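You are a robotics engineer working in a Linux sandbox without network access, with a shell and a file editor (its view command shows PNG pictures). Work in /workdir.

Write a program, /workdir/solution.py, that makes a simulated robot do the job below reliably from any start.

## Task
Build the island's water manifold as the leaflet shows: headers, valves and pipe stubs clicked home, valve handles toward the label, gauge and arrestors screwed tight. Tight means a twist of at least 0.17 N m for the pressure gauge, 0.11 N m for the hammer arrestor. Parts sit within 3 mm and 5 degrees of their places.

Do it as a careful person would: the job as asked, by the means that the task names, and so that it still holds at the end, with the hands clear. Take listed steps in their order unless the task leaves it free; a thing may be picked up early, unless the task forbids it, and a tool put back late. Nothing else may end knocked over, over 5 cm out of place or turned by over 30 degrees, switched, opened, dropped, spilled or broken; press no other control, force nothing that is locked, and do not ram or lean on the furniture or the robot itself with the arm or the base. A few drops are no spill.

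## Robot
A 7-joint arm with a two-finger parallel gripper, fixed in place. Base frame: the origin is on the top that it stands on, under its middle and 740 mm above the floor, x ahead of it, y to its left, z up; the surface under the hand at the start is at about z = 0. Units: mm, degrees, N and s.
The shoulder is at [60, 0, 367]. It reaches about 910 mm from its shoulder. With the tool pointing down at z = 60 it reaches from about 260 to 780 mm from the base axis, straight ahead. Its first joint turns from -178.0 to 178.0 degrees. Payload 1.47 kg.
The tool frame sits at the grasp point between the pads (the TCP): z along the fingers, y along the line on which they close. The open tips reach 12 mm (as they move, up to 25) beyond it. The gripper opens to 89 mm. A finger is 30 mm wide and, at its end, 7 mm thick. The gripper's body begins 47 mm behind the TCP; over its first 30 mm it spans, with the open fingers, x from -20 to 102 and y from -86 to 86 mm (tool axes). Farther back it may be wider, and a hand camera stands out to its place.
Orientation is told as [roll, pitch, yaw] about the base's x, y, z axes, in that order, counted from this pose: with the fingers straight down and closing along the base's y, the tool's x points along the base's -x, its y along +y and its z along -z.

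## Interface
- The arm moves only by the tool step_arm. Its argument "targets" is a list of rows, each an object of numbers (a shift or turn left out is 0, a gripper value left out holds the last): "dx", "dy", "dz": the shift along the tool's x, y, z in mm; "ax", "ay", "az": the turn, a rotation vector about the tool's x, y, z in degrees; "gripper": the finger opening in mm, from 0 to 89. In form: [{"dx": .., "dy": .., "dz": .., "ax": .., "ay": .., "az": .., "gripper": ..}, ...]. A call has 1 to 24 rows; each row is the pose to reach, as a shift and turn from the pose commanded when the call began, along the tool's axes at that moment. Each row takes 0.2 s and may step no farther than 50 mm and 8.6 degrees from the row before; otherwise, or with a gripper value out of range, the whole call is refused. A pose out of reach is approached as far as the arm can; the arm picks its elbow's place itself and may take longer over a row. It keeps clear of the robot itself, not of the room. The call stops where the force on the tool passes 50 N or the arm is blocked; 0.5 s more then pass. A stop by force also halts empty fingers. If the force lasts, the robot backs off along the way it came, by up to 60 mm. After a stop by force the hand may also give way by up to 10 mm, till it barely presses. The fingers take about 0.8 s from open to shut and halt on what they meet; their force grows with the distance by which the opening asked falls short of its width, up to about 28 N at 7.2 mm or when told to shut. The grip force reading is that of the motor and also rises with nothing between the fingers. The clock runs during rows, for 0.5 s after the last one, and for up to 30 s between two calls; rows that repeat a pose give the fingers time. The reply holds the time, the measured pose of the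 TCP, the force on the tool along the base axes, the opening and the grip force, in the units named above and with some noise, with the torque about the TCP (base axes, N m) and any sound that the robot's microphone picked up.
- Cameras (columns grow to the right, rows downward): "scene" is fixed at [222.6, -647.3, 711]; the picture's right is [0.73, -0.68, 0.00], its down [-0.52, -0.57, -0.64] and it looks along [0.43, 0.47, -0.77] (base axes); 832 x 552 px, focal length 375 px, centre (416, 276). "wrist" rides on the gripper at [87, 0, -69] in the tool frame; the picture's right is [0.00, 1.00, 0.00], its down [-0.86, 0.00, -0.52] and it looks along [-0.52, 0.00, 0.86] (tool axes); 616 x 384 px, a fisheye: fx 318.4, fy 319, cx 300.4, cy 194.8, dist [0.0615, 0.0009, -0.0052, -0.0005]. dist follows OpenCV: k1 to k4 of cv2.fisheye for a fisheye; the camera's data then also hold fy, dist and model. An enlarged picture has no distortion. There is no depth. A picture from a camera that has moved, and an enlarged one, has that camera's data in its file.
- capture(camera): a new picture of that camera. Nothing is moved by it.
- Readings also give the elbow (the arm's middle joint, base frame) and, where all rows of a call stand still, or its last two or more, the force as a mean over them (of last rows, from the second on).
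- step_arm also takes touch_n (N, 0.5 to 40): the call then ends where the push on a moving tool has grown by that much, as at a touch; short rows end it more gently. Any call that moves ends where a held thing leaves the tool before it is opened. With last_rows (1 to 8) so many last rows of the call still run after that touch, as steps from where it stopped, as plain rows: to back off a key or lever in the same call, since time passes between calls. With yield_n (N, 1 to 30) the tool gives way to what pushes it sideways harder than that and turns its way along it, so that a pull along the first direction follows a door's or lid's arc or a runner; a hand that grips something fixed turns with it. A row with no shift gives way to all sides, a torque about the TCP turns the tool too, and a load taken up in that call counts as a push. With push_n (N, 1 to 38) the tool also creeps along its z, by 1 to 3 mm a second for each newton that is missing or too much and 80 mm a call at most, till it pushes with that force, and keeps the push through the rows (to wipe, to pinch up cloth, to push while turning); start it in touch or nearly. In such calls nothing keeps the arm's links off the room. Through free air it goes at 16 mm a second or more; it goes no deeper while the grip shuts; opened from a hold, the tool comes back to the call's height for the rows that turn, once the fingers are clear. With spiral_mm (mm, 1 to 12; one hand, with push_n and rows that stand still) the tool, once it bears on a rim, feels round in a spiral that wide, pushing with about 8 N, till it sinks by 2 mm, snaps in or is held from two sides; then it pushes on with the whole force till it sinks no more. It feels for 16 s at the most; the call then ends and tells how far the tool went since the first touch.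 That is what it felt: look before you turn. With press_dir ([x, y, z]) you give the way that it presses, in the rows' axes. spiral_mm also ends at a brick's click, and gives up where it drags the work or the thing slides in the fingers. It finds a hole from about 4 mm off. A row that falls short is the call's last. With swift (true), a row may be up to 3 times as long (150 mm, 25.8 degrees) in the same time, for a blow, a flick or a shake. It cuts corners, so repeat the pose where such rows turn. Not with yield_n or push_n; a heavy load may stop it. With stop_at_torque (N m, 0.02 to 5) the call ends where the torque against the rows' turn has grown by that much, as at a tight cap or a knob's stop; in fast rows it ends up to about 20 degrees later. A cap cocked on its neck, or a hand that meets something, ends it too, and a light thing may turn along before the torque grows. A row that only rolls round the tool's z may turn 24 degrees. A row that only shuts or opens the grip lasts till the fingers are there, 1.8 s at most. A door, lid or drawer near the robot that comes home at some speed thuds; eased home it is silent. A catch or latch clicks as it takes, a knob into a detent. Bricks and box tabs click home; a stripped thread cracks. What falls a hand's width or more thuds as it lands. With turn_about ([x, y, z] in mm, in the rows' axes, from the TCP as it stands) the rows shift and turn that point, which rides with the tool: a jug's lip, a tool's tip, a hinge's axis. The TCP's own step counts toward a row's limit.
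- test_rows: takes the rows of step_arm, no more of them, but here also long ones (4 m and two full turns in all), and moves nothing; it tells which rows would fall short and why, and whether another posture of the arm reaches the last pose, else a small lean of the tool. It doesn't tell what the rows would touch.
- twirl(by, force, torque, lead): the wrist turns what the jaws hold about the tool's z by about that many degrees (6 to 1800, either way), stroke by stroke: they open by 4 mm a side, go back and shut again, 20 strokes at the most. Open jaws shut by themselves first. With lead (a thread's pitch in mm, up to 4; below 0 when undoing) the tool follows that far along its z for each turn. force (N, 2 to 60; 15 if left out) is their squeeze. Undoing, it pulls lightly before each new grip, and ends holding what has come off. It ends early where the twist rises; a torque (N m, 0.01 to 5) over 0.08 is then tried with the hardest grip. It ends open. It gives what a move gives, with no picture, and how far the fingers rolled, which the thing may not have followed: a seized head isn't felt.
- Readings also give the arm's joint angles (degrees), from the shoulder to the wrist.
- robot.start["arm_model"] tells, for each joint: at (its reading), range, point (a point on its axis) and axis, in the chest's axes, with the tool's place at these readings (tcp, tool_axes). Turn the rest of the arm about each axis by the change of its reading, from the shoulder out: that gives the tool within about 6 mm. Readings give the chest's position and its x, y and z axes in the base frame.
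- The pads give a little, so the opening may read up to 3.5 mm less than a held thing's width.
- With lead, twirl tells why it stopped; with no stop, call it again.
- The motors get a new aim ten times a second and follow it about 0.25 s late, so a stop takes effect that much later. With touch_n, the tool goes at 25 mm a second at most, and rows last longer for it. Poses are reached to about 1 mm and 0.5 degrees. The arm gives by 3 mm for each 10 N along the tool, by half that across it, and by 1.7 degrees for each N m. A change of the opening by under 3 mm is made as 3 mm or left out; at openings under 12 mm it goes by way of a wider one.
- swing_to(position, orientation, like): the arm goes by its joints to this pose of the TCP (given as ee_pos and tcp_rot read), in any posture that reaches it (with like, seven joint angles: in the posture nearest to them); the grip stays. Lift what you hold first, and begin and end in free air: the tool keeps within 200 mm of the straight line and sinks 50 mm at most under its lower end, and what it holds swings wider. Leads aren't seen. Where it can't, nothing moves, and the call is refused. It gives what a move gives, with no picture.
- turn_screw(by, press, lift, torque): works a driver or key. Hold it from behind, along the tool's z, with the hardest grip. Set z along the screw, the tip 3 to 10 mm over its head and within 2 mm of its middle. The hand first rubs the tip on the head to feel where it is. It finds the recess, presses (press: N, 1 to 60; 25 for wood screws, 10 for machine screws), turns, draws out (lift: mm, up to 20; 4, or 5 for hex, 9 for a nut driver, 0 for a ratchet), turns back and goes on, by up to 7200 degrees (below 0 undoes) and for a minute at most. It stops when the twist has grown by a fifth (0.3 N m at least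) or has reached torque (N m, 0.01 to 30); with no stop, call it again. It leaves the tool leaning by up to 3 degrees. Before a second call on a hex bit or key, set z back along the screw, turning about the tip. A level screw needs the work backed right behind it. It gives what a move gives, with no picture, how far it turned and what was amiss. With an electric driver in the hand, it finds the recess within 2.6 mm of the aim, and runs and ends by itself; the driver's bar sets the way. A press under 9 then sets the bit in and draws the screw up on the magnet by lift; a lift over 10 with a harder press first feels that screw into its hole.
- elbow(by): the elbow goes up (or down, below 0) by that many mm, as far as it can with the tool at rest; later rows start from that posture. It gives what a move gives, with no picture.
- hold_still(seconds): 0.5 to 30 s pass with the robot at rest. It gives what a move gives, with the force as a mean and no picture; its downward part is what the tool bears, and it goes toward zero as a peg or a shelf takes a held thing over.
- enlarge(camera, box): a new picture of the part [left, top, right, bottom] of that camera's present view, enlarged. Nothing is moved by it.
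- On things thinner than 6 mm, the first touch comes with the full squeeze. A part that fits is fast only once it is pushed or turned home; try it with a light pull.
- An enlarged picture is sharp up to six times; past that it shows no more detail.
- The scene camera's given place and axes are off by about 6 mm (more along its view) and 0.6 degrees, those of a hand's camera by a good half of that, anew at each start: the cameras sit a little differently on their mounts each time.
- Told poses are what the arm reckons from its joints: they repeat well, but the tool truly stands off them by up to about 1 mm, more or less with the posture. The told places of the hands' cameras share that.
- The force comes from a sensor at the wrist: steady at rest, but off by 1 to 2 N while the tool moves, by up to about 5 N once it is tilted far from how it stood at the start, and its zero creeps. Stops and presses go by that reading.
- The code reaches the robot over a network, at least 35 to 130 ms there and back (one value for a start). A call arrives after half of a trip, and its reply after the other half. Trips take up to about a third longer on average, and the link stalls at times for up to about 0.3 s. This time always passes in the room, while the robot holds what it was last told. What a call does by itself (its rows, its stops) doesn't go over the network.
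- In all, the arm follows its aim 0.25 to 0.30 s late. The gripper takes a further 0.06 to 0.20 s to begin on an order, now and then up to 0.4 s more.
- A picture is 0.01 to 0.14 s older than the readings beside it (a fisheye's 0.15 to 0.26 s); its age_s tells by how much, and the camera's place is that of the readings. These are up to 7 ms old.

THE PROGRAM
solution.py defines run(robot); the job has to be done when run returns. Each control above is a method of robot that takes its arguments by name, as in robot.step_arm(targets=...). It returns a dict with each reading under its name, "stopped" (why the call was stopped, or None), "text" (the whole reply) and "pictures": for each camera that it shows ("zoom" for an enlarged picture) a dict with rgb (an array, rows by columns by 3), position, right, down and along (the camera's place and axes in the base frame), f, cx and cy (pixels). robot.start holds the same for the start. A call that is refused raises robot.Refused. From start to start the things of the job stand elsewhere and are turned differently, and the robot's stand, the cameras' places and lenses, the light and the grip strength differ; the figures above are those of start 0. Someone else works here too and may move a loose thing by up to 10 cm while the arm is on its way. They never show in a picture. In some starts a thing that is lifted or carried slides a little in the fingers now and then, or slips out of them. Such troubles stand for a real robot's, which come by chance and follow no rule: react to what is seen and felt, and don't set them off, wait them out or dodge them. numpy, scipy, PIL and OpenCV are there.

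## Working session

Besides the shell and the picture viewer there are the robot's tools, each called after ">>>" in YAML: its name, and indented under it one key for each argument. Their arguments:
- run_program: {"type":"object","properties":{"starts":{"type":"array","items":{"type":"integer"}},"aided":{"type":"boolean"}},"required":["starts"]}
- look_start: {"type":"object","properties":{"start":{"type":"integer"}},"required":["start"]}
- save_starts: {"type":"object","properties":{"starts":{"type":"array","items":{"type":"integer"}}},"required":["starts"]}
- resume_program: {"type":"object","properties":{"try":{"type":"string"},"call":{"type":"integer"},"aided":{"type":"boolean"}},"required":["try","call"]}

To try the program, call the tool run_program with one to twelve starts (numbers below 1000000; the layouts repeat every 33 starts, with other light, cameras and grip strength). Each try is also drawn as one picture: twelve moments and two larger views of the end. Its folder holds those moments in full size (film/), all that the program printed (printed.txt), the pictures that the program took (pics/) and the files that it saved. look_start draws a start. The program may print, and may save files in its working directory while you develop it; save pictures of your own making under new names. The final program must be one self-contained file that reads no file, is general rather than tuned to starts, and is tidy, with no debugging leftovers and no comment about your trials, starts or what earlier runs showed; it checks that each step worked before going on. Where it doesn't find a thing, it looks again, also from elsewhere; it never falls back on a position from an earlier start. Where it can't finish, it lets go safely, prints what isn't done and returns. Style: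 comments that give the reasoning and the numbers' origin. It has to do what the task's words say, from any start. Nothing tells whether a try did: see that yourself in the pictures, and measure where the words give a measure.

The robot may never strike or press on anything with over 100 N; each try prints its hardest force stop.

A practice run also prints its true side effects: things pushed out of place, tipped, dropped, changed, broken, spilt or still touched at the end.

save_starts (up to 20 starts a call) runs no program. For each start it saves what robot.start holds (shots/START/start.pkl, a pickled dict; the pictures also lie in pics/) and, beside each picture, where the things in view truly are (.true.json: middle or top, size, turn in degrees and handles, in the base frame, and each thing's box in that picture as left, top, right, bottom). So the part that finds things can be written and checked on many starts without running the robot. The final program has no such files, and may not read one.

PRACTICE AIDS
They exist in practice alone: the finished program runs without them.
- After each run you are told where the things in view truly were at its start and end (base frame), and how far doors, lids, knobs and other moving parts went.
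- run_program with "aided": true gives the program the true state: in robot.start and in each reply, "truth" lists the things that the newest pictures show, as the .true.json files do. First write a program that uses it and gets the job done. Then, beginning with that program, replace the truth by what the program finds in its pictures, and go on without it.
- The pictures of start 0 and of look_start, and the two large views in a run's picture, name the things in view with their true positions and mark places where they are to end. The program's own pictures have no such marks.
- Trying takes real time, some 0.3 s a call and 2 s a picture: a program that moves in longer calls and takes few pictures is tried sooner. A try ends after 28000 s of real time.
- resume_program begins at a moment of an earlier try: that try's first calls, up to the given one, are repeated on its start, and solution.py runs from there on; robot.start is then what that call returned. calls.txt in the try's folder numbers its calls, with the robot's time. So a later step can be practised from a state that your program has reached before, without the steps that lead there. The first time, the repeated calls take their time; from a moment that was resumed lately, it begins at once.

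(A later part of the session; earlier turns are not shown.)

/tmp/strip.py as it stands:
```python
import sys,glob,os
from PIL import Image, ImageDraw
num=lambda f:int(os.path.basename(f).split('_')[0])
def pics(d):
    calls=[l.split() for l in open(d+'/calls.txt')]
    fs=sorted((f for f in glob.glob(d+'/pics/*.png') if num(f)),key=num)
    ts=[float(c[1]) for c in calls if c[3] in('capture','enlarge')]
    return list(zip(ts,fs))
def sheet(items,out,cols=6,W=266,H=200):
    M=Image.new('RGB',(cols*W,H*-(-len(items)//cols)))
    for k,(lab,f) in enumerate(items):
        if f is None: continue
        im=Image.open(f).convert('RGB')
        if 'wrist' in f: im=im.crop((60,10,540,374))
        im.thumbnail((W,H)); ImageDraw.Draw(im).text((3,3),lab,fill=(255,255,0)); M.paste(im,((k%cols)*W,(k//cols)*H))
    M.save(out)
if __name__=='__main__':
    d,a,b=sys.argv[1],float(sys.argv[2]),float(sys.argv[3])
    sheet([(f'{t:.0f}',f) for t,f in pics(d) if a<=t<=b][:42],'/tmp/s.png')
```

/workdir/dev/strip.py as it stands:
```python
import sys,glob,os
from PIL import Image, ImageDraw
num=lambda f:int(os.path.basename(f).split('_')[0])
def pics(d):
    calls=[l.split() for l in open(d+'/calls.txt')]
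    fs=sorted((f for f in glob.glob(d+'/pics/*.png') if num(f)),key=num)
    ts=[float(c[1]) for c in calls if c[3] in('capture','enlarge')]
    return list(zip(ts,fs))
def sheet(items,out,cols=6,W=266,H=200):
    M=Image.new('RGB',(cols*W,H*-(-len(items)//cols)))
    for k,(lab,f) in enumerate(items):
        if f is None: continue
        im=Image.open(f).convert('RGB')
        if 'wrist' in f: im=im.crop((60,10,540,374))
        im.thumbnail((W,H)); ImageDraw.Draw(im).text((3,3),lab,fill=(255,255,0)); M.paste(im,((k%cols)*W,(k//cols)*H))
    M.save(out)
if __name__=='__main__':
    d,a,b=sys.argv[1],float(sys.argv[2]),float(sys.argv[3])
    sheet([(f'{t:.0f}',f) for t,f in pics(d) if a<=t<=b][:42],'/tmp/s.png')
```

```bash
cd /workdir && cat src/45_grasps.py src/50_planning.py
```

```text
# ---------------------------------------------------------------------------------------------
# Grasps
# ---------------------------------------------------------------------------------------------

class Grasp:
    """The tool's pose in a thing's frame, the width that it closes on, and how poor a hold it is."""

    def __init__(self, T, width, cost):
        self.pose, self.width, self.cost = T, width, cost


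# Holds on round parts: the tool's slant from the part's axis, the height of the fingertips'
# middle on that axis, and a cost. A lying part has to be stood up, so its best holds slant by
# 50 to 60 degrees: the hand then clears both the bench and the header. On a valve the fingers
# stay on the cuff, over the handle. A stub's last hold is for one whose end alone can be reached.
HOLDS = {
    "valve": (26.3, [(0, 12, 0), (25, 15, 0.3), (40, 18, 0.8), (50, 19.5, 0.3), (60, 21, 0), (70, 22.5, 0.3),
                     (90, 23.5, 0.5)]),
    "stub": (16, [(0, 27, 0), (20, 25, 0.2), (35, 22, 0.4), (50, 18, 0.6), (60, 12, 0.8), (90, 0, 1), (30, 33, 2.5)]),
    "arrestor": (25, [(0, 29, 0), (25, 26, 0.2), (40, 12, 0.5), (50, 5, 0), (50, 22, 0.4), (60, 8, 0.1),
                      (60, 24, 0.5), (60, -10, 0.5), (70, 10, 0.5), (90, 5, 0.5), (90, 28, 1), (90, -12, 1),
                      (115, 8, 1), (130, 8, 1), (180, -14, 1)]),
    "gauge": (50.8, [(0, 13, 0), (20, 11, 0.1), (35, 10, 0.2), (50, 10, 0.4), (65, 11, 0.7), (90, 12, 1),
                     (120, 12, 0.5), (130, 11, 0.5), (150, 10, 0.5), (180, 8, 0.5)]),
}


def slanted(slant, height, depth, width, flip):
    """A hold on a cylinder about z, from its +x side; the tips' middle is depth past the axis."""
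    tip = turn(Y, slant) @ frame((0, 0, 0), -Z, flip * X)
    return pose((-depth, 0, height)) @ tip @ pose(-Z * fingertip(width))


def round_grasps(kind, T):
    """Holds from all sides of a round part; of one that lies, only those from above."""
    width, holds = HOLDS[kind.name]
    ends = (UPRIGHT, END_OVER_END) if kind.two_ended else (UPRIGHT,)
    holds = list(itertools.product(ends, holds, (1, -1)))
    if abs(T[2, 2]) > 0.9:
        return [Grasp(end @ turn(Z, side) @ slanted(slant, height, 1.5 if slant % 180 else 0, width, flip), width, cost)
                for end, (slant, height, cost), flip in holds for side in range(0, 360 if slant % 180 else 180, 18)]
    # A part on the board may jut out over its edge, where the fingers can go deeper.
    found, floors = [], (0, BOARD_TOP) if carry(T, kind.corners)[:, 2].min() > BOARD_TOP - 4 else (0,)

    def add(end, side, hold, width, cost, spare):
        """Draws the hold back, by spare at most, till the fingers stay 2.2 mm over what lies under them."""
        turned = end @ turn(Z, azimuth((T @ end)[2, :3]) + side)
        tips = np.vstack([solid.corners for opening in (width, width + 8) for solid in finger_shapes(opening)])
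        for floor in floors:
            back = max(0, floor + 2.2 - carry(T @ turned @ hold, tips)[:, 2].min()) / (T @ turned)[2, 0]
            if back < spare:
                found.append(Grasp(turned @ pose(X * back) @ hold, width, cost + 2 * ramp(back / spare, 0.5, 1)))

    for (end, (slant, height, cost), flip), side in itertools.product(holds, (0, -10, 10, -20, 20, -30, 30)):
        # The lower corner of a tip, 15 mm from its middle, has to pass the axis by 2 mm.
        spare = 2 + 15 * abs(np.cos(np.radians(slant)))
        add(end, side, slanted(slant, height, 4, width, flip), width, cost + abs(side) / 30, spare)
    if kind.two_ended:
        # One that lies along a wall, or far out, can still be taken by its two ends.
        length = np.ptp(kind.corners[:, 2])
        for side, aside, flip in itertools.product(range(-48, 49, 8), (0, -7, 7, -12, 12), (1, -1)):
            hold = frame((fingertip(length) - 8, aside, 0), -X, flip * Y)
            add(UPRIGHT, side, hold, length, length / 60 + abs(aside) / 15 + abs(side) / 60, width / 2 + 1)
    return found


@functools.cache
def header_grasps(kind):
    """Holds on the tube or on a collar. Its weight and its two clips both have their middle near x = 5."""
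    found, pitches = [], (0, -20, 20, -35, 35)

    def add(middle, roll, pitch, depth, flip, width, cost):
        hold = pose(middle) @ turn(X, roll) @ turn(Y, -90) @ slanted(90 + pitch, 0, depth, width, flip)
        # The camera can't make out what comes nearer than 45 mm.
        near = np.linalg.norm(kind.points - carry(hold, CAMERA[:3, 3]), axis=1).min()
        cost += abs(middle[0] - 5) / 30 + abs(pitch) / 40 + abs(roll) / 50 + ramp(near, 45, 25)
        found.append(Grasp(hold, width, cost + ramp(depth, 10, 2) ** 2))

    rolls = [0, 180] + [side * roll for roll in (20, 38, 52, 62, 75, 90, 128, 150) for side in (-1, 1)]
    for x, roll, pitch, depth, flip in itertools.product(
            (5, -6, -18, 18, 30, 41, 55, -35), rolls, pitches, (10, 6, 3), (1, -1)):
        # The farther the tips pass the axis, the safer the hold; but slanting ones soon meet the bench.
        if (depth < 10 or abs(roll) + abs(pitch) <= 20) and (depth > 3 or roll % 90):
            add(X * x, roll, pitch, depth, flip, 28.4, 0)
    # A collar is the last resort. More than 60 mm from the middle, the weight would twist it in the pads.
    for x, aside, roll, pitch, flip in itertools.product(
            np.array(CLIPS[kind.colour]) - HEADER_MIDDLE[kind.colour], (0, -7, 7), (0, -90, 90, 180), pitches, (1, -1)):
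        if abs(x + aside - 5) <= 60:
            add((x + aside, 0, -1.25), roll, pitch, 8, flip, 39.5, 4)
    return found


def grasps(thing):
    """The grasps of a thing that come from above, the firmest first.

    After mishaps with the thing their order is stirred, so that a poor grasp is not tried for ever.
    """
    kind, T = thing.kind, thing.pose
    found, stir = [], np.random.default_rng(thing.mishaps)
    for grasp in header_grasps(kind) if kind.name == "header" else round_grasps(kind, T):
        tilt = angle_between((T @ grasp.pose)[:3, 2], -Z)
        if tilt < 62:
            cost = grasp.cost + ramp(tilt, 42, 62) + min(thing.mishaps, 2) * stir.random()
            found.append(Grasp(grasp.pose, grasp.width, cost))
    return sorted(found, key=lambda grasp: grasp.cost)

# ---------------------------------------------------------------------------------------------
# Planning
# ---------------------------------------------------------------------------------------------

LIFT = 70  # straight moves to and from a thing are this long
SIDE_LIMIT = 700  # the bench ends 600 mm each side of the board; a wall and a next bench follow
DEAD_END = 20  # a cost above that of any transfer that leads to the goal
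STAND_POINTS = np.vstack([solid.surface(9) for solid in STAND])
# The arm as balls that enclose it in the fixed camera's pictures: (frame of forward(), centre, radius).
ARM_BALLS = [(1, (0, 0, 0), 72), (1, (-70, 0, 70), 60), (1, (-77, 0, 150), 55), (1, (-77, 0, 230), 55),
             (2, (0, 0, 0), 62), (2, (-76, 0, 0), 58), (2, (-76, 0, 45), 46)]
# The two ends of the shoulder's housing, and how near to them the robot lets the last five balls come.
HOUSING, HOUSING_ROOM = np.array([(0, 80, 0), (0, -65, 0)]), np.array([128, 128, 128, 82, 82])


@functools.cache
def hand_points(width, coarse=False):
    """Points on the fingers, and on the rest of the hand, in the tool frame."""
    shapes = finger_shapes(width)
    return (np.vstack([solid.surface(9 if coarse else 3) for solid in shapes[:4]]),
            np.vstack([solid.surface(18 if coarse else 9) for solid in shapes[4:] + HAND_BODY]))


@functools.cache
def own_tree(kind):
    return cKDTree(kind.points)


def leaves_room(thing, stance):
    """Whether the hand is clear of the thing's other parts, at this stance and on its way there."""
    for out in (0, 10, 20, 30, 40):
        own = inverse(thing.pose) @ shifted(stance.tool, stance.way * out)
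        for points, room in zip(hand_points(stance.opening), (1.5, 5)):
            if own_tree(thing.kind).query(carry(own, points), distance_upper_bound=room)[0].min() < room:
                return False
    return True


class Stance:
    """A pose of the tool at a thing, with the opening, the way out and the posture at its end."""

    def __init__(self, tool, opening, way, joints, cost):
        self.tool, self.opening, self.way, self.joints, self.cost = tool, opening, way, joints, cost

    @property
    def above(self):
        return shifted(self.tool, self.way * LIFT)


class Space:
    """What the robot has to keep clear of: the things, its own stand, the bench and the sides."""

    def __init__(self, things, floor=0):
        self.things, self.floor = things, floor
        self.board = next((thing.pose for thing in things if thing.kind is BOARD), None)
        self.tree = cKDTree(np.vstack([STAND_POINTS] + [thing.points for thing in things]))
        self.known = {}

    def gaps(self, points, limit):
        """Each point's distance from all but the bench, up to the limit."""
        gaps = np.minimum(self.tree.query(points, distance_upper_bound=limit)[0], limit)
        if self.board is not None:
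            gaps = np.minimum(gaps, SIDE_LIMIT - np.abs((points - self.board[:3, 3]) @ self.board[:3, 0]))
        return gaps

    def arm_gaps(self, joints, held):
        """For rows of joint angles: the arm's distance from all else, and from these points of the hand."""
        frames = forward(joints)
        centres = np.stack([frames[k, :, :3, :3] @ centre + frames[k, :, :3, 3] for k, centre, _ in ARM_BALLS], 1)
        radii = np.array([radius for _, _, radius in ARM_BALLS])
        gaps = (np.minimum(self.gaps(centres, 130), centres[..., 2] - self.floor) - radii).min(1)
        upper_arm = SHOULDER + np.linspace(0, 1, 5)[:, None] * (frames[1, :, None, :3, 3] - SHOULDER)
        links = np.concatenate([upper_arm, centres[:, 1:4]], 1) - frames[0, :, None, :3, 3]
        own = cKDTree(held).query(links @ frames[0, :, :3, :3])[0].min(1) - 58
        ends = SHOULDER + HOUSING @ about(2, -np.radians(np.atleast_2d(joints)[:, 0]))
        housing = np.linalg.norm(centres[:, None, 2:] - ends[:, :, None], axis=3) - HOUSING_ROOM
        return np.min([gaps, own, housing.min((1, 2))], axis=0)

    def efforts(self, joints, width):
        """For rows of joint angles: the cost of their strain and of lack of room; inf if they won't do."""
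        gaps = self.arm_gaps(joints, hand_points(width, True)[1]) if len(joints) else np.zeros(0)
        return np.where(allowed(joints) & (gaps > 5), strain(joints) + 2 * ramp(gaps, 30, 5) ** 2, np.inf)

    def way_in(self, options, efforts, above, width):
        """Of postures at a thing, the cheapest that follows on from one at the pose above. Its cost and that one."""
        higher = postures(above) if np.isfinite(efforts).any() else []
        if len(higher):
            apart = np.abs(higher[:, None] - options).max(2)
            costs = np.maximum(self.efforts(higher, width), efforts[apart.argmin(1)]) + apart.min(1) / 100
            costs[apart.min(1) > 45] = np.inf
            return costs.min(), higher[costs.argmin()]
        return np.inf, None

    def hand_cost(self, T, width, way):
        """0 where the hand has ample room all the way out from this pose, inf where it has none.

        Poses are reached to 1 mm, so the fingers need 1.5 mm; the body, which is modelled roughly, needs 5.
        """
        fingers, body = (carry(T, points) for points in hand_points(width))
        if fingers[:, 2].min() < 1.2 or body[:, 2].min() < 6:
            return np.inf
        finger_gap, body_gap = 4.5, 16
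        for out in (0, 12, 30, 50, LIFT):
            finger_gap = min(finger_gap, self.gaps(fingers + out * way, finger_gap).min())
            body_gap = min(body_gap, self.gaps(body + out * way, body_gap).min())
            if finger_gap < 1.5 or body_gap < 5:
                return np.inf
        return 2 * ramp(finger_gap, 4.5, 1.5) ** 2 + 2 * ramp(body_gap, 16, 5) ** 2

    def stance(self, T, width):
        """How the hand can close on, or let go of, something this wide at T; None if it can't."""
        key = (width, T.round(1).tobytes())
            self.known[key] = None
            way = unit(Z - T[:3, 1] * T[2, 1])  # as near to straight up as the fingers allow
            tight, wide = round(width + 6), min(round(width + 11), 89)  # a thing's place is good to 2 mm
            # Wide fingers forgive more, but only the tight ones show that nothing else lies between.
            if self.hand_cost(T, tight, way) < np.inf:
                cost, opening = min((self.hand_cost(T, wide, way), wide), (self.hand_cost(T, tight, way), tight))
                options = postures(T)
                effort, joints = self.way_in(options, self.efforts(options, opening), shifted(T, way * LIFT), opening)
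                if effort < np.inf:
                    self.known[key] = Stance(T, opening, way, joints, cost + effort)

    def put(self, grasp, goals, joints=None):
        """The best (cost, goal, stance) for a thing in this grasp, of (cost, pose) goals; or None."""
        best = None
        for cost, goal in sorted(goals, key=lambda entry: entry[0]):
            if best and cost >= best[0] - 0.3:
                break
            T = goal @ grasp.pose
            stance = self.stance(T, grasp.width) if T[2, 2] < -0.25 else None
            if stance:
                # Turning the wrist over needs a high, wide swing, which is best done empty-handed.
                swing = 0 if joints is None else np.abs(stance.joints - joints)[2:6].max() / 120
                if not best or cost + stance.cost + swing < best[0]:
                    best = (cost + stance.cost + swing, goal, stance)
        return best

    def transfer(self, thing, goals, first=False):
        """The best (cost, grasp, stance, goal) that takes a thing to a goal in one go, or None."""
        best = None
        for grasp in grasps(thing):
            if best and (first or grasp.cost > best[0] - 0.5):
                break
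            if not any((goal @ grasp.pose)[2, 2] < -0.25 for _, goal in goals):
                continue
            pick = self.stance(thing.pose @ grasp.pose, grasp.width)
            if pick and (not best or grasp.cost + pick.cost < best[0] - 0.3) and leaves_room(thing, pick):
                put = self.put(grasp, goals, pick.joints)
                if put and (not best or grasp.cost + pick.cost + put[0] < best[0]):
                    best = (grasp.cost + pick.cost + put[0], grasp, pick, put[1])
        return best

    def pressing(self, point, opening, tilts, mishaps):
        """The stance for the fingertips on a point, at one of these (tilt, cost) pairs; or None."""
        best, stir = (np.inf, None), np.random.default_rng(mishaps)
        for tilt, cost in tilts:
            for side, roll in itertools.product(range(0, 360 if tilt else 1, 60), range(0, 360, 30)):
                tip = pose(point) @ turn(heading(side), tilt) @ frame((0, 0, 0), -Z, heading(roll))
                own = cost + min(mishaps, 2) * 2 * stir.random()
                stance = self.stance(tip @ pose(-Z * fingertip(opening)), opening - 6) if own < best[0] else None
                if stance and own + stance.cost < best[0]:
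                    best = (own + stance.cost, stance)
        return best[1]

    def rolling(self, thing):
        """For rolling a part away from a wall along which it lies: (stance, stroke, the part's shift) or None.

        The shut fingertips bear on it with their 30 mm wide ends, along which it rolls as far as
        along the bench. They lean, so that the edge that trails stays clear over the wall.
        """
        if not thing.kind.round or abs(thing.pose[2, 2]) > 0.2:
            return None
        across, radius = unit(np.cross(thing.pose[:3, 2], Z)), HOLDS[thing.kind.name][0] / 2
        free = [way for way in (across, -across)
                if all(self.gaps(thing.points + way * far, 2).min() == 2 for far in (9, 18))]
        if len(free) != 1:
            return None
        away, best = free[0], (np.inf, None)
        for tilt, trailing, flip in itertools.product((6, 20), (25, 16, 10, 6), (1, -1)):
            lean = turn(np.cross(Z, away), tilt)[:3, :3]
            ahead, up, length = lean @ away, lean @ Z, min(trailing - 3, 20)
            T = frame(thing.place + up * (radius + fingertip(0)) + ahead * (15 - trailing), -up, flip * ahead)
            stances = [self.stance(shifted(T, (away + ahead) * rolled), -6) for rolled in (0, length)]
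            if all(stances):
                cost = max(stance.cost for stance in stances) + tilt / 20 - length / 4
                if cost < best[0]:
                    best = (cost, (stances[0], (away + ahead) * length, away * length))
        return best[1]

    def stroke(self, T, width):
        """For screwing in what the tool holds at T: (start pose, posture above it, angle) or None."""
        opening = round(width + 10)
        turned = {spin: T @ turn(Z, spin) for spin in range(0, 360, 15)}
        costs = {spin: self.hand_cost(turned[spin], opening, Z) for spin in turned}
        best = None
        for first, angle in itertools.product(turned, (150, 120, 90, 60, 30)):
            cost = max(costs[(first + spin) % 360] for spin in range(0, angle + 1, 15)) + (150 - angle) / 40
            if cost >= (best[0] if best else np.inf):
                continue
            options = postures(turned[first])
            efforts = np.max([self.efforts(options + np.eye(7)[6] * angle * share, opening)
                              for share in (0, 0.5, 1)], axis=0)
            effort, above = self.way_in(options, efforts, shifted(turned[first], Z * 45), opening)
            if cost + effort < (best[0] if best else np.inf):
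                best = (cost + effort, turned[first], above, angle)
        return best and best[1:]

    def swivel(self, thing, angle, closing=None):
        """For turning a built-in part about z, with the fingers closing along this line if any: the stance, or None."""
        best = (np.inf, None)
        for grasp in grasps(thing):
            if grasp.cost > best[0] - 0.5:
                break
            if closing is not None and abs((thing.pose @ grasp.pose)[:3, 1] @ closing) < 0.9:
                continue
            stances = []
            for spin in np.linspace(0, angle, int(abs(angle) / 8) + 2):
                stances.append(self.stance(turn(Z, spin, thing.place) @ thing.pose @ grasp.pose, grasp.width))
                if not stances[-1] or np.abs(stances[-1].joints - stances[0].joints).max() > 60 + abs(angle):
                    break
            else:
                cost = grasp.cost + max(stance.cost for stance in stances)
                if cost < best[0] and leaves_room(thing, stances[0]):
                    best = (cost, stances[0])
        return best[1]

    def free_spots(self, near):
        """The six best places on the bench to set something down: roomy, in easy reach, near."""
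        grid = np.stack(np.meshgrid(np.arange(-470, 471, 30), np.arange(-240, 301, 30), [0]), -1)
        spots = carry(self.board, grid.reshape(-1, 3)) * (1, 1, 0)
        room = cKDTree(self.tree.data[:, :2]).query(spots[:, :2])[0]
        # 440 mm from the shoulder is about the middle of the arm's reach with the fingers down.
        reach = np.linalg.norm((spots - SHOULDER)[:, :2], axis=1)
        worth = (np.minimum(room, 160) - np.maximum(np.abs(reach - 440) - 100, 0)
                 - 0.05 * np.linalg.norm(spots - near, axis=1))
        chosen = []
        for _ in range(6):
            chosen.append(spots[worth.argmax()])
            worth[np.linalg.norm(spots - chosen[-1], axis=1) < 110] = -np.inf
        return chosen

    def perches(self, kind, spot):
        """The poses in which a thing has room to be set down at a spot."""
        poses = [pose(spot) @ turn(Z, yaw) @ rest for rest in kind.perches for yaw in range(0, 360, 30)]
        return [T for T in poses if self.gaps(carry(T, kind.points), 25).min() == 25]

    def layover(self, thing, goals):
        """The best transfer to a spot on the bench, from which the thing can go on to the goals.

        Returns it with the (cost, pose) pairs of that spot, or None. Where no spot leads on, the
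        cost is over DEAD_END and the choice is left to chance: another one may lead on from there.
        """
        if not self.transfer(thing, [(0, thing.pose)], first=True):  # it can't be taken at all
            return None
        kind, best, stir = thing.kind, None, np.random.default_rng(thing.mishaps)
        for spot in self.free_spots(thing.place):
            places = []
            for T in self.perches(kind, spot):
                onward = self.transfer(Thing(kind, T), goals, first=True) if goals else (0,)
                cost = onward[0] if onward else DEAD_END + 5 * stir.random()
                places.append((cost, T))
                # A header is rolled a quarter turn at a time: from its back to its side, and on to its feet.
                if kind.name == "header" and (onward if T[2, 2] > 0.9 else thing.pose[2, 2] < -0.3):
                    # Let go short of that, it drops the rest of the way; it would stay leaning at 37 degrees.
                    for lean in (-22, -14, 14, 22):
                        leaning = kind.resting(pose(rotation=T[:3, :3]) @ turn(X, lean))
                        places.append((cost + abs(lean) / 20, pose(spot) @ leaning))
            plan = self.transfer(thing, places)
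            if plan and (not best or plan[0] < best[0][0]):
                best = plan, places
            if best and best[0][0] < 7:
                break
        return best

    def way_out(self, thing, tool, width):
        """The shifts that bring a held thing out from under the plate, if it lies there."""
        points = thing.points

        def gap(shifts):
            return min(PLATE.outside(points + shift).min() for shift in shifts)

        upward = np.outer(range(0, 105, 15), Z)
        if gap(upward) >= 3:
            return []
        least = min(3, gap([0]) - 0.5)  # a thing that leans on the plate must only come no closer
        hand = carry(tool, np.vstack(hand_points(round(width), True)))
        options = []
        for lift, length, bearing in itertools.product((26, 12, 2), (25, 50, 90, 140), range(0, 360, 30)):
            slide = Z * lift + heading(bearing) * length
            if gap(upward + slide - heading(bearing) * 8) < 3 or gap(np.linspace(Z * lift, slide, 12)) < least:
                continue
            path = [slide - heading(bearing) * length * share for share in (0.7, 0.35, 0)]
            if min(self.gaps(hand + shift, 5).min() for shift in path) == 5 and len(postures(shifted(tool, slide))):
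                brushed = sum((self.gaps(points + shift, 3) < 3).sum() for shift in path)
                options.append((length + 5 * brushed - lift, lift, tuple(slide)))
        return [Z * min(options)[1], np.array(min(options)[2])] if options else None

    def route(self, start, end, width, load):
        """Joint angles to pass through from start to end, with these points of a held thing."""
        held = np.vstack(hand_points(round(width), True) + (load,))

        def gaps(joints):
            tools = forward(joints)[0]
            points = held @ tools[:, :3, :3].transpose(0, 2, 1) + tools[:, None, :3, 3]
            hand = np.minimum(self.gaps(points, 40), points[..., 2] - self.floor).min(1)
            return np.minimum(hand, self.arm_gaps(joints, held) + 15)

        @functools.cache
        def risk(a, b):
            steps = np.linspace(a, b, int(np.abs(np.subtract(a, b)).max() / 3) + 2)
            # A swing is fast and blind. It keeps 12 mm clear, and less only near an end that has less.
            from_ends = np.linalg.norm(forward(steps)[0, :, None, :3, 3] - forward([start, end])[0, :, :3, 3], axis=2)
            room, least = gaps(steps), np.minimum(12, (at_ends + 0.03 * from_ends).min(1))
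            return 60 * (ramp(room, 40, 10) ** 2).sum() if (room > least).all() else np.inf

        def length(path):
            return np.abs(np.diff(path, axis=0)).max(1).sum() + 20 * len(path)

        def cost(path):
            return length(path) + sum(risk(tuple(a), tuple(b)) for a, b in itertools.pairwise(path))

        def ways_up(joints):
            """From a posture: as it is, or straight up; and from there with the elbow drawn high."""
            ways = [[joints]]
            for height in (70, 150, 240):
                above = nearest_posture(shifted(forward(joints)[0, 0], Z * height), ways[-1][-1], 20)
                if above is not None:
                    above[1] = max(above[1], -32)
                    ways += [ways[-1] + [above]] if allowed(above[None])[0] else []
            for way, share in itertools.product(ways[::2], (0.4, 1)):
                high = way[-1].copy()
                high[[1, 3]] += share * ((np.clip(high[1], -30, -15), 105) - high[[1, 3]])
                high[5] -= (high - way[-1])[[1, 3]].sum() * np.cos(np.radians(high[4]))
                ways += [way + [high]] if allowed(high[None])[0] else []
            return ways

        def detour(trees):
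            """Grows the clear ways from both ends by random hops, till two of them meet."""
            stir = np.random.default_rng(len(self.tree.data))
            for count in range(600):
                grown, other = trees[count % 2], trees[1 - count % 2]
                aim = stir.normal(start + stir.random() * (end - start), 30)
                way = min(grown, key=lambda way: np.linalg.norm(way[-1] - aim))
                tip = way[-1] + (aim - way[-1]) * min(1, stir.uniform(4, 30) / np.abs(aim - way[-1]).max())
                if allowed(tip[None])[0] and cost([way[-1], tip]) < np.inf:
                    grown.append(way + [tip])
                    back = min(other, key=lambda way: np.linalg.norm(way[-1] - tip))
                    if cost([tip, back[-1]]) < np.inf:
                        return (grown[-1] + back[::-1])[::-1 if count % 2 else 1]
            return None

        at_ends = gaps(np.array([start, end])) - 3
        outs, backs, chosen = ways_up(start), ways_up(end), None
        for path in sorted((out + back[::-1] for out in outs for back in backs), key=length):
            best = cost(chosen) if chosen else np.inf
            if length(path) > best:
                break
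            if cost(path) < best:
                chosen = path
        if not chosen: note("  detour", start, end, at_ends)  #DBG
        chosen = chosen or detour([[way for way in ways if len(way) == 1 or cost(way) < np.inf]
                                   for ways in (outs, backs)])
        return chosen and chosen[1:]

    def lookouts(self, point, distance, joints, bearing=None, roll=None):
        """Postures, the best first, from which the wrist camera sees the point: from above, or from this bearing."""
        hiders = [(STAND, np.eye(4))] + [thing.body for thing in self.things if thing.kind is LEAFLET]
        options = []
        for slant, side in [(0, 0)] + list(itertools.product((18, 35), range(0, 360, 45))):
            back = Z * np.cos(np.radians(slant)) + heading(side) * np.sin(np.radians(slant))
            wanted = Z if bearing is None else unit(Z + 0.55 * heading(bearing))
            eye = point + back * distance
            if first_hit(hiders, eye, -back[None])[0][0] < distance - 20:
                continue
            for turned in range(0, 360, 45):
                T = frame(eye, -back, heading(turned)) @ inverse(CAMERA)
                found = postures(T, np.arange(-168.0, 169, 4))
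                if len(found):
                    # A wrist that is turned over is slow to get out of, and no look is worth that.
                    costs = strain(found) + np.abs(found - joints).max(1) / 150 + 4 * ramp(found[:, 5], 0, -30)
                    twist = 0 if roll is None else angle_between(heading(turned), heading(roll)) / 30
                    options.append((costs.min() + angle_between(back, wanted) / 12 + twist, found[costs.argmin()]))
        hand = np.vstack([points for width in (20, 55, 89) for points in hand_points(width, True)])  # it opens there
        for _, option in sorted(options, key=lambda entry: entry[0]):
            points = carry(forward(option)[0, 0], hand)
            hand_gap = min(self.gaps(points, 30).min(), points[:, 2].min() - self.floor)
            if hand_gap > 25 and self.arm_gaps(option, hand)[0] > 15:
                yield option
```

```bash
cd /workdir && python3 - <<'E'
ev=[('083',540228,600),('083',621951,563),('083',706224,628),('082',36303,576),('083',953212,366),('083',953212,892),('083',953212,1089),('082',207081,622),('082',207081,663),('082',207081,778),('082',373473,964),('083',869943,104),('083',869943,330),('083',869943,882),('083',869943,1171),('083',953212,1020)]
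for r,s,c in ev:
    L=[l.split() for l in open(f'runs/{r}_start{s}/calls.txt') if l[0].isdigit()]
    L=[(int(l[0]),float(l[1]),l[3]) for l in L]
    k=[i for i,l in enumerate(L) if l[0]==c][0]
    print(s,c,L[k][1],' '.join(f"{L[i][2][:2]}{L[i][1]-L[i-1][1]:.1f}" for i in range(k-34,k+1)))
E
sed -n '/^class Arm/,/def roll/p' solution.py; md5sum solution.py dev/final_v6.py runs/083_start953212/solution.py; grep -n -i "open(\|pickle\|DBG\|truth\|aided" solution.py; head -20 solution.py
```

```text
540228 600 1014.4 en0.1 st1.6 st2.2 st3.3 st1.2 st1.8 st1.2 sw1.4 sw1.4 sw1.4 sw1.4 sw1.4 sw1.4 st1.5 ho1.1 en0.1 ho1.2 en0.1 en0.1 st6.5 ho1.1 st0.9 st2.2 st1.0 st1.1 st1.0 st0.8 st0.8 st1.1 st1.0 st0.8 st1.1 st0.8 st0.8 st0.8
621951 563 871.2 st1.3 st2.0 st1.0 sw1.7 sw1.5 sw1.6 sw1.5 sw1.4 st1.4 ho1.1 en0.1 ho1.1 en0.1 en0.1 st2.0 ho1.0 st0.8 st2.3 st0.9 st0.8 st1.0 st0.8 st0.9 st0.8 st0.8 st0.8 st0.8 st0.9 st0.8 st0.8 st0.8 st1.1 st1.5 st1.6 st2.6
706224 628 967.7 st1.5 st2.2 st3.2 st1.3 st2.0 st1.0 sw1.2 sw1.5 sw1.4 sw1.5 sw1.5 sw1.4 st1.4 ho1.1 en0.1 ho1.2 en0.1 en0.1 st1.9 ho1.1 st0.8 st2.3 st1.0 st1.0 st1.0 st0.8 st0.8 st0.8 st0.8 st0.8 st0.9 st0.8 st0.8 st1.2 st1.0
36303 576 895.7 ho1.0 en0.1 st1.5 st2.2 st3.2 st1.2 st2.0 st0.9 sw1.5 sw1.4 sw1.3 sw1.4 sw1.4 sw1.4 st1.3 ho1.1 en0.0 ho1.2 en0.0 en0.1 st6.7 ho1.0 st1.0 st2.2 st1.0 st1.0 st0.9 st0.8 st0.8 st1.0 st0.7 st0.8 st0.8 st0.8 st0.7
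953212 366 633.0 st3.9 sw1.6 ho1.1 en0.0 st1.4 st2.2 st3.2 st1.3 st1.8 st1.0 sw1.8 sw1.4 sw1.4 sw1.5 sw1.6 sw1.1 st1.8 ho1.1 en0.1 ho1.1 en0.1 en0.1 st5.5 ho1.1 st0.8 st2.2 st1.0 st1.0 st1.1 st1.0 st1.0 st0.8 st0.9 st0.8 st1.0
953212 892 1394.1 sw1.6 sw1.4 sw1.4 sw1.5 sw1.3 sw1.4 sw1.4 st1.5 ho1.1 en0.0 ho1.2 en0.1 en0.1 st7.3 ho1.0 st1.1 st2.2 st1.1 st1.0 st0.8 st0.8 st1.1 st1.0 st1.1 st1.0 st0.8 st0.9 st0.8 st0.8 st1.0 st1.6 st1.1 st1.4 st1.5 st0.8
953212 1089 1755.4 sw1.9 ho1.0 en0.1 sw6.8 ho1.0 ca0.1 sw3.1 sw1.7 sw1.8 sw1.7 sw1.6 sw1.9 sw1.8 ho1.1 ca0.1 ho1.2 ca0.1 st12.5 sw1.5 sw1.0 ho1.0 en0.1 st1.1 st2.3 st3.2 st1.2 st1.3 st3.4 sw1.9 sw1.4 sw1.5 sw1.1 st1.4 ho1.1 en0.1
207081 622 1012.8 st3.2 st1.2 st2.0 st3.4 st1.4 sw1.7 sw1.5 st1.6 ho1.0 en0.1 sw2.7 sw1.6 sw1.6 sw1.5 sw1.0 ho1.1 en0.1 sw2.7 sw1.3 ho1.1 en0.1 sw9.2 sw1.4 ho1.1 ca0.1 sw3.7 ho1.1 ca0.1 sw1.8 ho1.0 ca0.1 st2.4 sw2.0 sw1.7 sw1.7
207081 663 1063.6 st1.2 st1.8 st1.2 sw1.6 sw1.3 sw1.4 sw1.3 sw1.2 st1.5 ho1.0 en0.1 ho1.2 en0.1 en0.1 st7.1 ho1.1 st1.0 st2.2 st1.0 st1.1 st0.8 st1.0 st1.0 st1.0 st0.9 st0.8 st0.8 st0.9 st0.8 st1.0 st0.8 st0.9 st0.8 st0.8 st0.8
207081 778 1255.8 en0.1 ho1.1 en0.1 en0.1 st7.1 ho1.1 st0.8 st2.2 st1.1 st0.8 st1.0 st1.0 st1.0 st1.0 st1.1 st0.8 st1.0 st0.8 st0.9 st0.8 st0.8 st1.6 st1.0 st1.4 st1.7 st1.0 st1.0 st1.6 st2.6 st1.6 sw1.7 sw1.6 sw1.6 st1.3 st2.3
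373473 964 1441.9 st3.2 st1.2 st2.1 st1.1 sw1.6 sw1.7 sw1.4 st1.3 ho1.0 en0.1 ho1.2 en0.1 en0.1 st6.9 ho1.1 st0.8 st2.3 st1.0 st1.0 st1.1 st1.0 st1.0 st1.1 st1.0 st1.0 st1.1 st1.0 st1.0 st0.8 st0.9 st0.8 st1.6 st1.0 st1.5 st1.4
869943 104 225.2 sw1.5 sw1.5 st1.7 ho1.1 en0.1 sw2.0 sw1.6 sw2.0 ho1.1 en0.1 sw2.3 ho1.1 en0.1 sw2.4 sw1.6 ho1.1 ca0.1 sw6.4 sw1.6 sw1.5 ho1.1 ca0.1 sw1.8 sw1.7 ho1.1 ca0.1 st31.5 sw2.0 sw1.7 sw1.7 sw1.8 sw1.1 sw1.7 sw1.1 ho1.1
869943 330 631.3 sw1.7 sw1.7 sw1.6 sw1.8 sw1.7 sw1.7 ho1.1 en0.1 st1.5 st2.2 st3.3 st1.2 st1.9 st1.2 sw1.4 sw1.5 sw1.5 sw1.5 sw1.5 sw1.5 st1.8 ho1.2 en0.1 ho1.1 en0.2 en0.1 st2.0 ho1.1 st1.0 st2.2 st1.1 st1.1 st0.8 st1.1 st0.8
869943 882 1474.6 sw1.6 ho1.1 ca0.1 sw1.8 ho1.1 ca0.1 st2.9 sw1.4 ho1.1 en0.1 st1.5 st2.3 st3.3 st1.2 st2.0 st1.2 sw1.6 sw1.5 sw1.5 sw1.0 st1.5 ho1.3 en0.1 ho1.3 en0.1 en0.1 st6.9 ho1.2 st1.0 st2.3 st1.0 st0.9 st1.0 st0.8 st1.1
869943 1171 1897.6 st8.6 ho1.2 st1.0 st2.1 st1.1 st1.1 st0.8 st0.9 st1.1 st1.0 st1.0 st1.1 st1.1 st1.0 st0.9 st0.8 st0.9 st0.8 st0.9 st0.8 st1.5 st1.0 st1.5 st1.6 st1.1 st1.6 st1.6 st2.7 st1.6 sw1.9 sw1.6 sw1.6 sw1.7 st1.0 st2.5
953212 1020 1640.5 en0.1 st1.3 st2.3 st3.2 st1.2 st2.0 st1.2 sw2.1 sw1.3 sw1.4 sw1.5 st1.3 sw1.8 sw1.8 st1.6 ho1.1 en0.1 st3.7 sw1.8 sw1.6 sw1.7 sw1.6 st1.3 st2.6 ho1.1 st4.8 st2.2 st1.2 sw1.3 sw1.4 st1.4 ho1.1 en0.1 st3.4 sw1.8
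class Arm:
    """The robot's controls in terms of poses, with the latest readings."""

    def __init__(self, robot):
        self.robot, self.snaps = robot, 0
        self.read(robot.start)
        self.aim = self.tool  # the pose last commanded, from which rows count
        self.wrist = Camera(robot, "wrist", self.tool)
        self.scene = Camera(robot, "scene", pose(robot.start["pictures"]["scene"]["position"]))

    def read(self, reply):
        turned = Rotation.from_euler("xyz", reply["tcp_rot"], degrees=True).as_matrix()
        self.tool = pose(reply["ee_pos"], turned) @ FINGERS_DOWN
        self.joints = np.array(reply["joint angles"], float)
        self.force = np.array(reply.get("mean force") or reply["force"], float)
        self.torque, self.width = np.array(reply["torque"], float), reply["width"]
        self.stopped = reply.get("stopped")
        self.snaps += "snap" in str(reply.get("heard"))

    def call(self, control, aim, **arguments):
        reply = getattr(self.robot, control)(**arguments)
        self.read(reply)
        # Each landing is off by some 0.4 mm of its own. Farther off, the reading is the better guide.
        self.aim = aim if self.miss(aim) < 1.3 and not self.stopped else self.tool

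    def miss(self, T):
        """How far the tool is from T, in mm; a degree counts as 2 mm."""
        way = inverse(self.tool) @ T
        return max(np.linalg.norm(way[:3, 3]), 2 * np.linalg.norm(rotation_vector(way)))

    @property
    def empty(self):
        """Whether shut fingers hold nothing: on the thinnest part, a stub, they read 12 mm and more."""
        return self.width < 9

    def rest(self):
        self.call("hold_still", self.aim, seconds=0.5)

    def grip(self, width):
        self.call("step_arm", self.aim, targets=[{"gripper": float(np.clip(width, 0, 89))}])

    def step(self, ways, **options):
        """Runs rows, each given as a pose in the frame of the commanded one."""
        rows = [dict(zip(("dx", "dy", "dz", "ax", "ay", "az"), np.r_[way[:3, 3], rotation_vector(way)].tolist()))
                for way in ways]
        self.call("step_arm", self.aim @ ways[-1], targets=rows, **options)

    def move(self, T, step=30, **options):
        """Goes straight to T in rows of this length; ends early where the robot stops the call."""
        while True:
            way, before = inverse(self.aim) @ T, self.tool
            count = int(max(np.linalg.norm(way[:3, 3]) / step, np.linalg.norm(rotation_vector(way)) / 6)) + 1
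            self.step([blend(np.eye(4), way, (i + 1) / count) for i in range(min(count, 24))], **options)
            if count <= 24 or self.stopped or self.miss(before) < 2:
                return

    def shift(self, by, step=30, **options):
        self.move(shifted(self.aim, by), step, **options)

    def settle(self, T):
        """Goes to a pose in free air near things, feeling its way."""
        for _ in range(3):
            self.move(T, 5, touch_n=6)
            if self.miss(T) < 1.3:
                return
        if self.miss(T) > 3:
            raise Setback("the hand was held up on its way")

    def roll(self, angle, step, sink=0.0, **options):
ba65261fc336c92cc57694531ff8e504  solution.py
ba65261fc336c92cc57694531ff8e504  dev/final_v6.py
ba65261fc336c92cc57694531ff8e504  runs/083_start953212/solution.py
"""Builds the island's water manifold in the leaflet's order: headers, gauge and arrestors, valves, stubs.

All things are found in the pictures, by fitting solid models to the rims of their colours. The board
serves to calibrate both cameras. A part is looked at just before it is taken, again in the fingers
over its seat, and a last time when it is built in. A push fit counts as home only at its click, a
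thread as tight only by the twist at the wrist. A step that doesn't work is a Setback: the hand gets
clear, what is missing is looked for anew, and the step is tried again.

Lengths are in mm, angles in degrees, forces in N and twists in N m. A plan's costs have no unit: an
easy grasp or posture costs under 1, and one at the edge of what can be done costs 2 to 4.
"""

import contextlib
import functools
import itertools

import cv2
import numpy as np
from scipy.ndimage import distance_transform_edt, map_coordinates
from scipy.spatial import ConvexHull, cKDTree
```

```bash
cd /workdir && python3 - <<'E'
ev=[('083',540228,944.8),('083',621951,806.2),('083',706224,902.5),('082',36303,829.4),('083',953212,578.3),('083',953212,1322.4),('082',207081,912),('082',207081,971),('082',207081,1144),('082',373473,1326),('083',869943,151),('083',869943,538),('083',869943,1366),('083',869943,1782),('083',953212,1606),('083',953212,1659)]
for r,s,t in ev:
    L=[l.split() for l in open(f'runs/{r}_start{s}/calls.txt') if l[0].isdigit()]
    L=[(int(l[0]),float(l[1]),l[3]) for l in L]
    k=min(range(len(L)),key=lambda i:abs(L[i][1]-t))
    n=26 if s==953212 else 16
    print(s,L[k][0],L[k][1],' '.join(f"{L[i][2][:2]}{L[i][1]-L[i-1][1]:.1f}" for i in range(k-n,k+1)))
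E
cat > /tmp/v.py <<'E'
from strip import *
P=pics(glob.glob('/workdir/runs/083_start953212')[0])
items=[(f'{t:.0f}',f) for t,f in P if 1575<t<1665]
print(items)
sheet(items,'/tmp/s.png',4,460,400)
E
dev/py /tmp/v.py
```

```text
540228 551 944.8 sw1.8 sw1.8 sw1.7 sw1.8 sw1.8 ho1.1 en0.1 st1.5 st2.3 st3.2 st1.4 st1.5 st3.3 sw1.5 st1.5 ho1.1 ca0.1
621951 515 806.2 ho1.1 ca0.0 st2.1 sw1.0 sw1.3 ho1.1 en0.1 st1.7 st2.2 st3.2 st1.2 st1.2 st3.4 sw1.6 st1.4 ho1.1 ca0.1
706224 577 902.5 st2.0 sw1.8 sw1.7 sw1.8 ho1.1 en0.1 st1.7 st2.2 st3.2 st1.2 st1.4 st3.4 sw1.5 sw2.2 st1.7 ho1.0 ca0.1
36303 527 829.4 sw1.6 sw1.5 sw1.6 sw1.6 ho1.1 en0.0 st1.5 st2.2 st3.2 st1.2 st1.5 st3.4 st1.2 sw1.6 sw1.4 st1.3 ho1.1
953212 328 578.3 st0.8 st0.8 st0.9 st0.8 st1.0 st2.6 sw2.9 sw1.7 sw1.5 st1.2 ho1.1 ca0.1 st2.7 sw1.3 ho1.1 en0.0 st1.4 st2.2 st3.2 st1.3 st1.6 st3.6 st1.3 sw1.4 st1.6 ho1.2 ca0.1
953212 838 1322.4 sw1.8 sw1.7 sw1.7 sw1.7 sw1.6 sw1.7 ho1.1 en0.1 st1.3 st2.2 st3.3 st1.7 st2.1 st1.2 sw1.7 sw1.5 sw1.5 sw1.4 st2.5 st3.1 st1.5 sw1.6 sw1.6 sw1.5 st1.7 ho1.1 ca0.2
207081 562 911.9 st2.4 sw1.3 ho1.1 en0.0 st1.7 st2.2 st3.3 st1.6 st2.0 st1.0 sw1.7 st1.9 st1.3 sw1.7 st1.4 ho1.1 en0.1
207081 597 970.6 sw1.7 sw1.8 sw1.7 ho1.1 en0.2 st1.5 st2.2 st3.2 st1.2 st2.0 st3.4 st1.4 sw1.7 sw1.5 st1.6 ho1.0 en0.1
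207081 709 1144.2 st1.9 sw1.6 ho1.1 en0.1 st1.5 st2.2 st3.2 st1.2 st1.8 st1.4 sw1.6 sw1.3 st3.0 st1.3 sw1.7 st1.7 ho1.1
373473 888 1325.8 ca0.1 st1.5 sw1.1 ho1.1 en0.1 st1.5 st2.2 st3.2 st1.3 st1.8 st1.2 st3.4 st1.3 sw1.4 st1.7 ho1.0 en0.1
869943 74 150.6 sw1.3 ho1.2 en0.1 st1.6 st2.2 st3.2 st1.3 st1.9 st1.6 st3.4 st1.6 sw1.6 sw1.5 sw1.5 st1.7 ho1.1 en0.1
869943 271 537.7 sw1.6 ho1.2 en0.1 st1.0 st2.3 st3.3 st1.7 st1.9 st1.4 sw1.6 st2.3 st1.5 sw1.8 sw1.8 st1.6 ho1.2 en0.1
869943 813 1366.1 st2.4 sw1.8 sw1.8 sw1.8 ho1.1 en0.1 st1.4 st2.3 st3.4 st1.3 st1.8 st1.2 sw2.0 st1.3 sw1.5 st1.4 ho1.2
869943 1098 1782.0 st2.0 sw1.4 ho1.2 en0.1 st1.6 st2.2 st3.3 st1.2 st2.1 st1.0 sw1.5 st3.5 st1.3 sw2.2 st2.5 ho1.2 en0.1
953212 1001 1606.3 sw1.9 ho1.1 en0.1 sw14.5 sw1.6 ho1.1 ca0.0 st13.4 sw1.4 sw1.4 ho1.1 en0.1 st1.3 st2.3 st3.2 st1.2 st2.0 st1.2 sw2.1 sw1.3 sw1.4 sw1.5 st1.3 sw1.8 sw1.8 st1.6 ho1.1
953212 1030 1659.2 sw1.8 sw1.6 sw1.7 sw1.6 st1.3 st2.6 ho1.1 st4.8 st2.2 st1.2 sw1.3 sw1.4 st1.4 ho1.1 en0.1 st3.4 sw1.8 sw1.8 st1.2 st2.7 ho1.0 st4.7 st2.2 st1.4 sw1.2 st1.5 ho1.0
[('1581', '/workdir/runs/083_start953212/pics/1043_zoom.png'), ('1606', '/workdir/runs/083_start953212/pics/1060_zoom.png'), ('1635', '/workdir/runs/083_start953212/pics/1076_zoom.png'), ('1659', '/workdir/runs/083_start953212/pics/1089_zoom.png')]
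```

View /tmp/s.png

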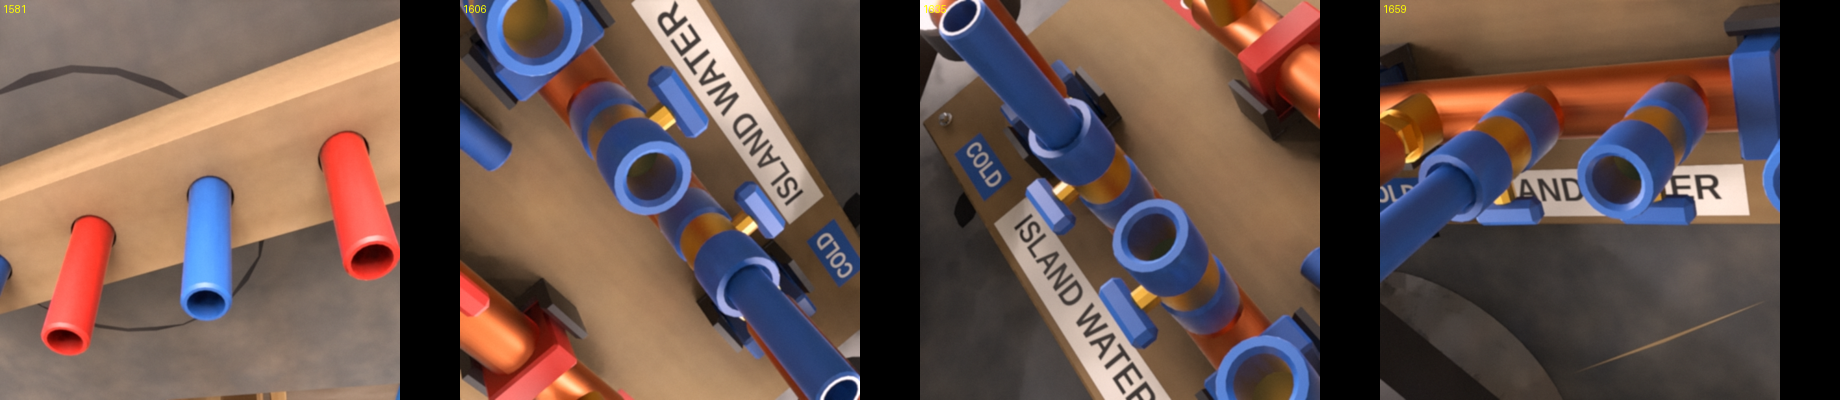

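```bash
cd /workdir
cat dev/channel.py; cat dev/py; sed -n '/^BOARD_TOP/,/^def over_board/p' solution.py; sed -n '/^def fingertip/,/^# ---/p' solution.py; cat dev/resume_channel.txt; cat dev/resume_cocked.txt
```

```text
import glob,sys,time
exec(''.join(l for f in sorted(glob.glob('/workdir/src/*.py')) for l in open(f) if '#DBG' not in l))
def world(by,nvalves,nstubs):
    board=Thing(BOARD,pose((255,by,18))@turn(Z,-90),True); things=[board,Thing(LEAFLET,pose((480,by-40,0))@turn(Z,-90))]
    steps=leaflet_steps(board); seats=[s for qs in steps for q in qs for s in q]
    for s in seats:
        if s.kind.name=='valve': nvalves-=1
        if s.kind.name=='stub': nstubs-=1
        if (s.kind.name=='valve' and nvalves<0) or (s.kind.name=='stub' and nstubs<0): continue
        s.part=Thing(s.kind,s.pose,True); things.append(s.part)
    return board,things
if __name__=='__main__':
  by=float(sys.argv[1])
  for kind,nv,ns in [(STUBS['blue'],5,0),(STUBS['blue'],5,1),(STUBS['blue'],5,2),(STUBS['red'],5,3),(STUBS['red'],5,4),(VALVES['blue'],2,0),(VALVES['red'],4,0)]:
    board,things=world(by,nv,ns); out=[]; t=time.time()
    for x in (0,35,70,104,135):
        cell=''
        for y in (1,18) if kind.name=='stub' else (5,):
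            rest=kind.rests[1] if kind.name=='stub' else kind.rests[0]
            th=Thing(kind,board.pose@pose((x,y,0))@turn(Z,90)@rest); sp=Space(things)
            if sp.reachable(th): cell+=' G'
            else:
                d=sp.pushing(th); cell+=f' d{(d[1]@board.pose[:3,0]):.0f}/{angle_between(d[0].tool[:3,2],-Z):.0f}' if d else ' -'
        out.append(f'x{x}:{cell}')
    print(kind,nv,ns,'|',' | '.join(out),f'({time.time()-t:.0f}s)',flush=True)
#!/bin/bash
PYTHONPATH=/workdir/dev:$PYTHONPATH exec python3 "$@"
BOARD_TOP = 18
ROW = {"blue": -40.4, "red": 60.1}
CLIPS = {"blue": (-88, 96), "red": (-14, 96)}
PORTS = {"blue": (-123, -53), "red": (-53,)}
SPIGOTS = {"blue": (5, 65, 125), "red": (65, 125)}
HEADER_MIDDLE = {"blue": -6, "red": 31}
HEADER_LENGTH = {"blue": 308, "red": 236}
CLIP_FLOOR = 3
TUBE_HEIGHT = 21  # of a header's axis over the foot of its collars
PORT_TOP, SPIGOT_TOP = 30, 41  # over that axis


def over_board(board, point):
def fingertip(width):
    """How far the tips reach past the TCP: they ride on 55 mm links, 12 mm out when fully open."""
    return np.sqrt(55 ** 2 - (width / 2 - 9) ** 2) - 30


@functools.cache
def finger_shapes(width):
    """Both fingers and their links in the tool frame, at this opening."""
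    inner, tip = width / 2, fingertip(width)
    swing = np.arcsin((inner - 9) / 55) + np.radians(25.5)
    knuckle = (35 + 57 * np.sin(swing), -91 + 57 * np.cos(swing))
    profiles = [[(inner, tip), (inner + 7, tip), (inner + 7, tip - 8), (inner, tip - 8)],
                [(inner, tip - 8), (inner + 11, tip - 8), (inner + 14, tip - 40), (inner, tip - 40)],
                [(inner + 2, tip - 40), (inner + 17, tip - 37), (inner + 33, tip - 56), knuckle,
                 (knuckle[0], knuckle[1] - 12), (42, -98), (12, -76)]]
    return [Solid("plain", [(x, side * y, z) for x in (-15, 15) for y, z in profile])
            for profile in profiles for side in (-1, 1)]


# The gripper's body, its flange with the cable's plug, the box on its back, the camera on its arm.
HAND_BODY = [Solid("plain", [(sx * x, sy * y, z) for sx in (-1, 1) for sy in (-1, 1)
                             for x, y, z in ((22, 40, -47), (30, 51, -80), (37, 51, -150))]),
             box("plain", (-42, 42), (-58, 42), (-190, -150)),
             box("plain", (-56, -30), (-30, 30), (-122, -78)),
             Solid("plain", [(x, y, z) for y in (-24, 24) for x, z in (
                 (66, -78), (103, -55), (119, -82), (82, -106), (30, -160), (30, -135))])]
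CAMERA = frame((87, 0, -69), (-0.517, 0, 0.856), Y)
# The robot's own stand: plate, post under it, column and the pole at its back.
PLATE = box("plain", (-137, 137.5), (-131.5, 215.5), (68, 103))
STAND = [PLATE, lathe("plain", [(0, 92), (68, 92)]), lathe("plain", [(103, 66), (440, 66)], (60, 0, 0)),
         lathe("plain", [(103, 36), (900, 36)], (-100, 170, 0))]


# ---------------------------------------------------------------------------------------------
/workdir/runs/050_start135312/state_1511.1.pkl
stub = job.loose(STUBS['blue'])[0]
view = job.inspect(stub)
goal = job.board @ pose((5, 5, 4)) @ turn(Y, 22) @ pose(Z * 40)
goals = [(0, goal @ turn(Z, s)) for s in range(0, 360, 10)]
plan = job.space(stub).transfer(stub, goals)
note("stage", plan and plan[0])
job.pick(stub, plan[1], plan[2], view)
_, goal, stance = job.space().put(Grasp(inverse(job.hold), 16, 0), goals, arm.joints)
job.travel(stance.joints)
arm.settle(stance.tool)
arm.grip(stance.opening)
arm.rest()
arm.shift(stance.way * 70, 8, touch_n=12)
job.give_up_held()
job.recover()
job.build(steps)
job.stand_back()
print([s.done for s in seats])
/workdir/runs/080_start613177/state_survey.pkl
for k in (0, 1, 2, 3, 4, 5, 6, 8):
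    s = seats[k]; t = min(job.loose(s.kind), key=lambda t: t.place[1])
    t.pose, t.built, t.clicked, s.part, s.done, s.tried = s.pose, True, s.kind.name not in TWISTS, t, True, True
t = job.loose(VALVES["blue"])[0]; t.pose = shifted(seats[7].pose, Z * 12); job.forget(t)
seats[7].tried, seats[7].setbacks = True, 7
job.build([[steps[2][0]]]); job.stand_back()
print(seats[7].done, seats[7].setbacks)
```

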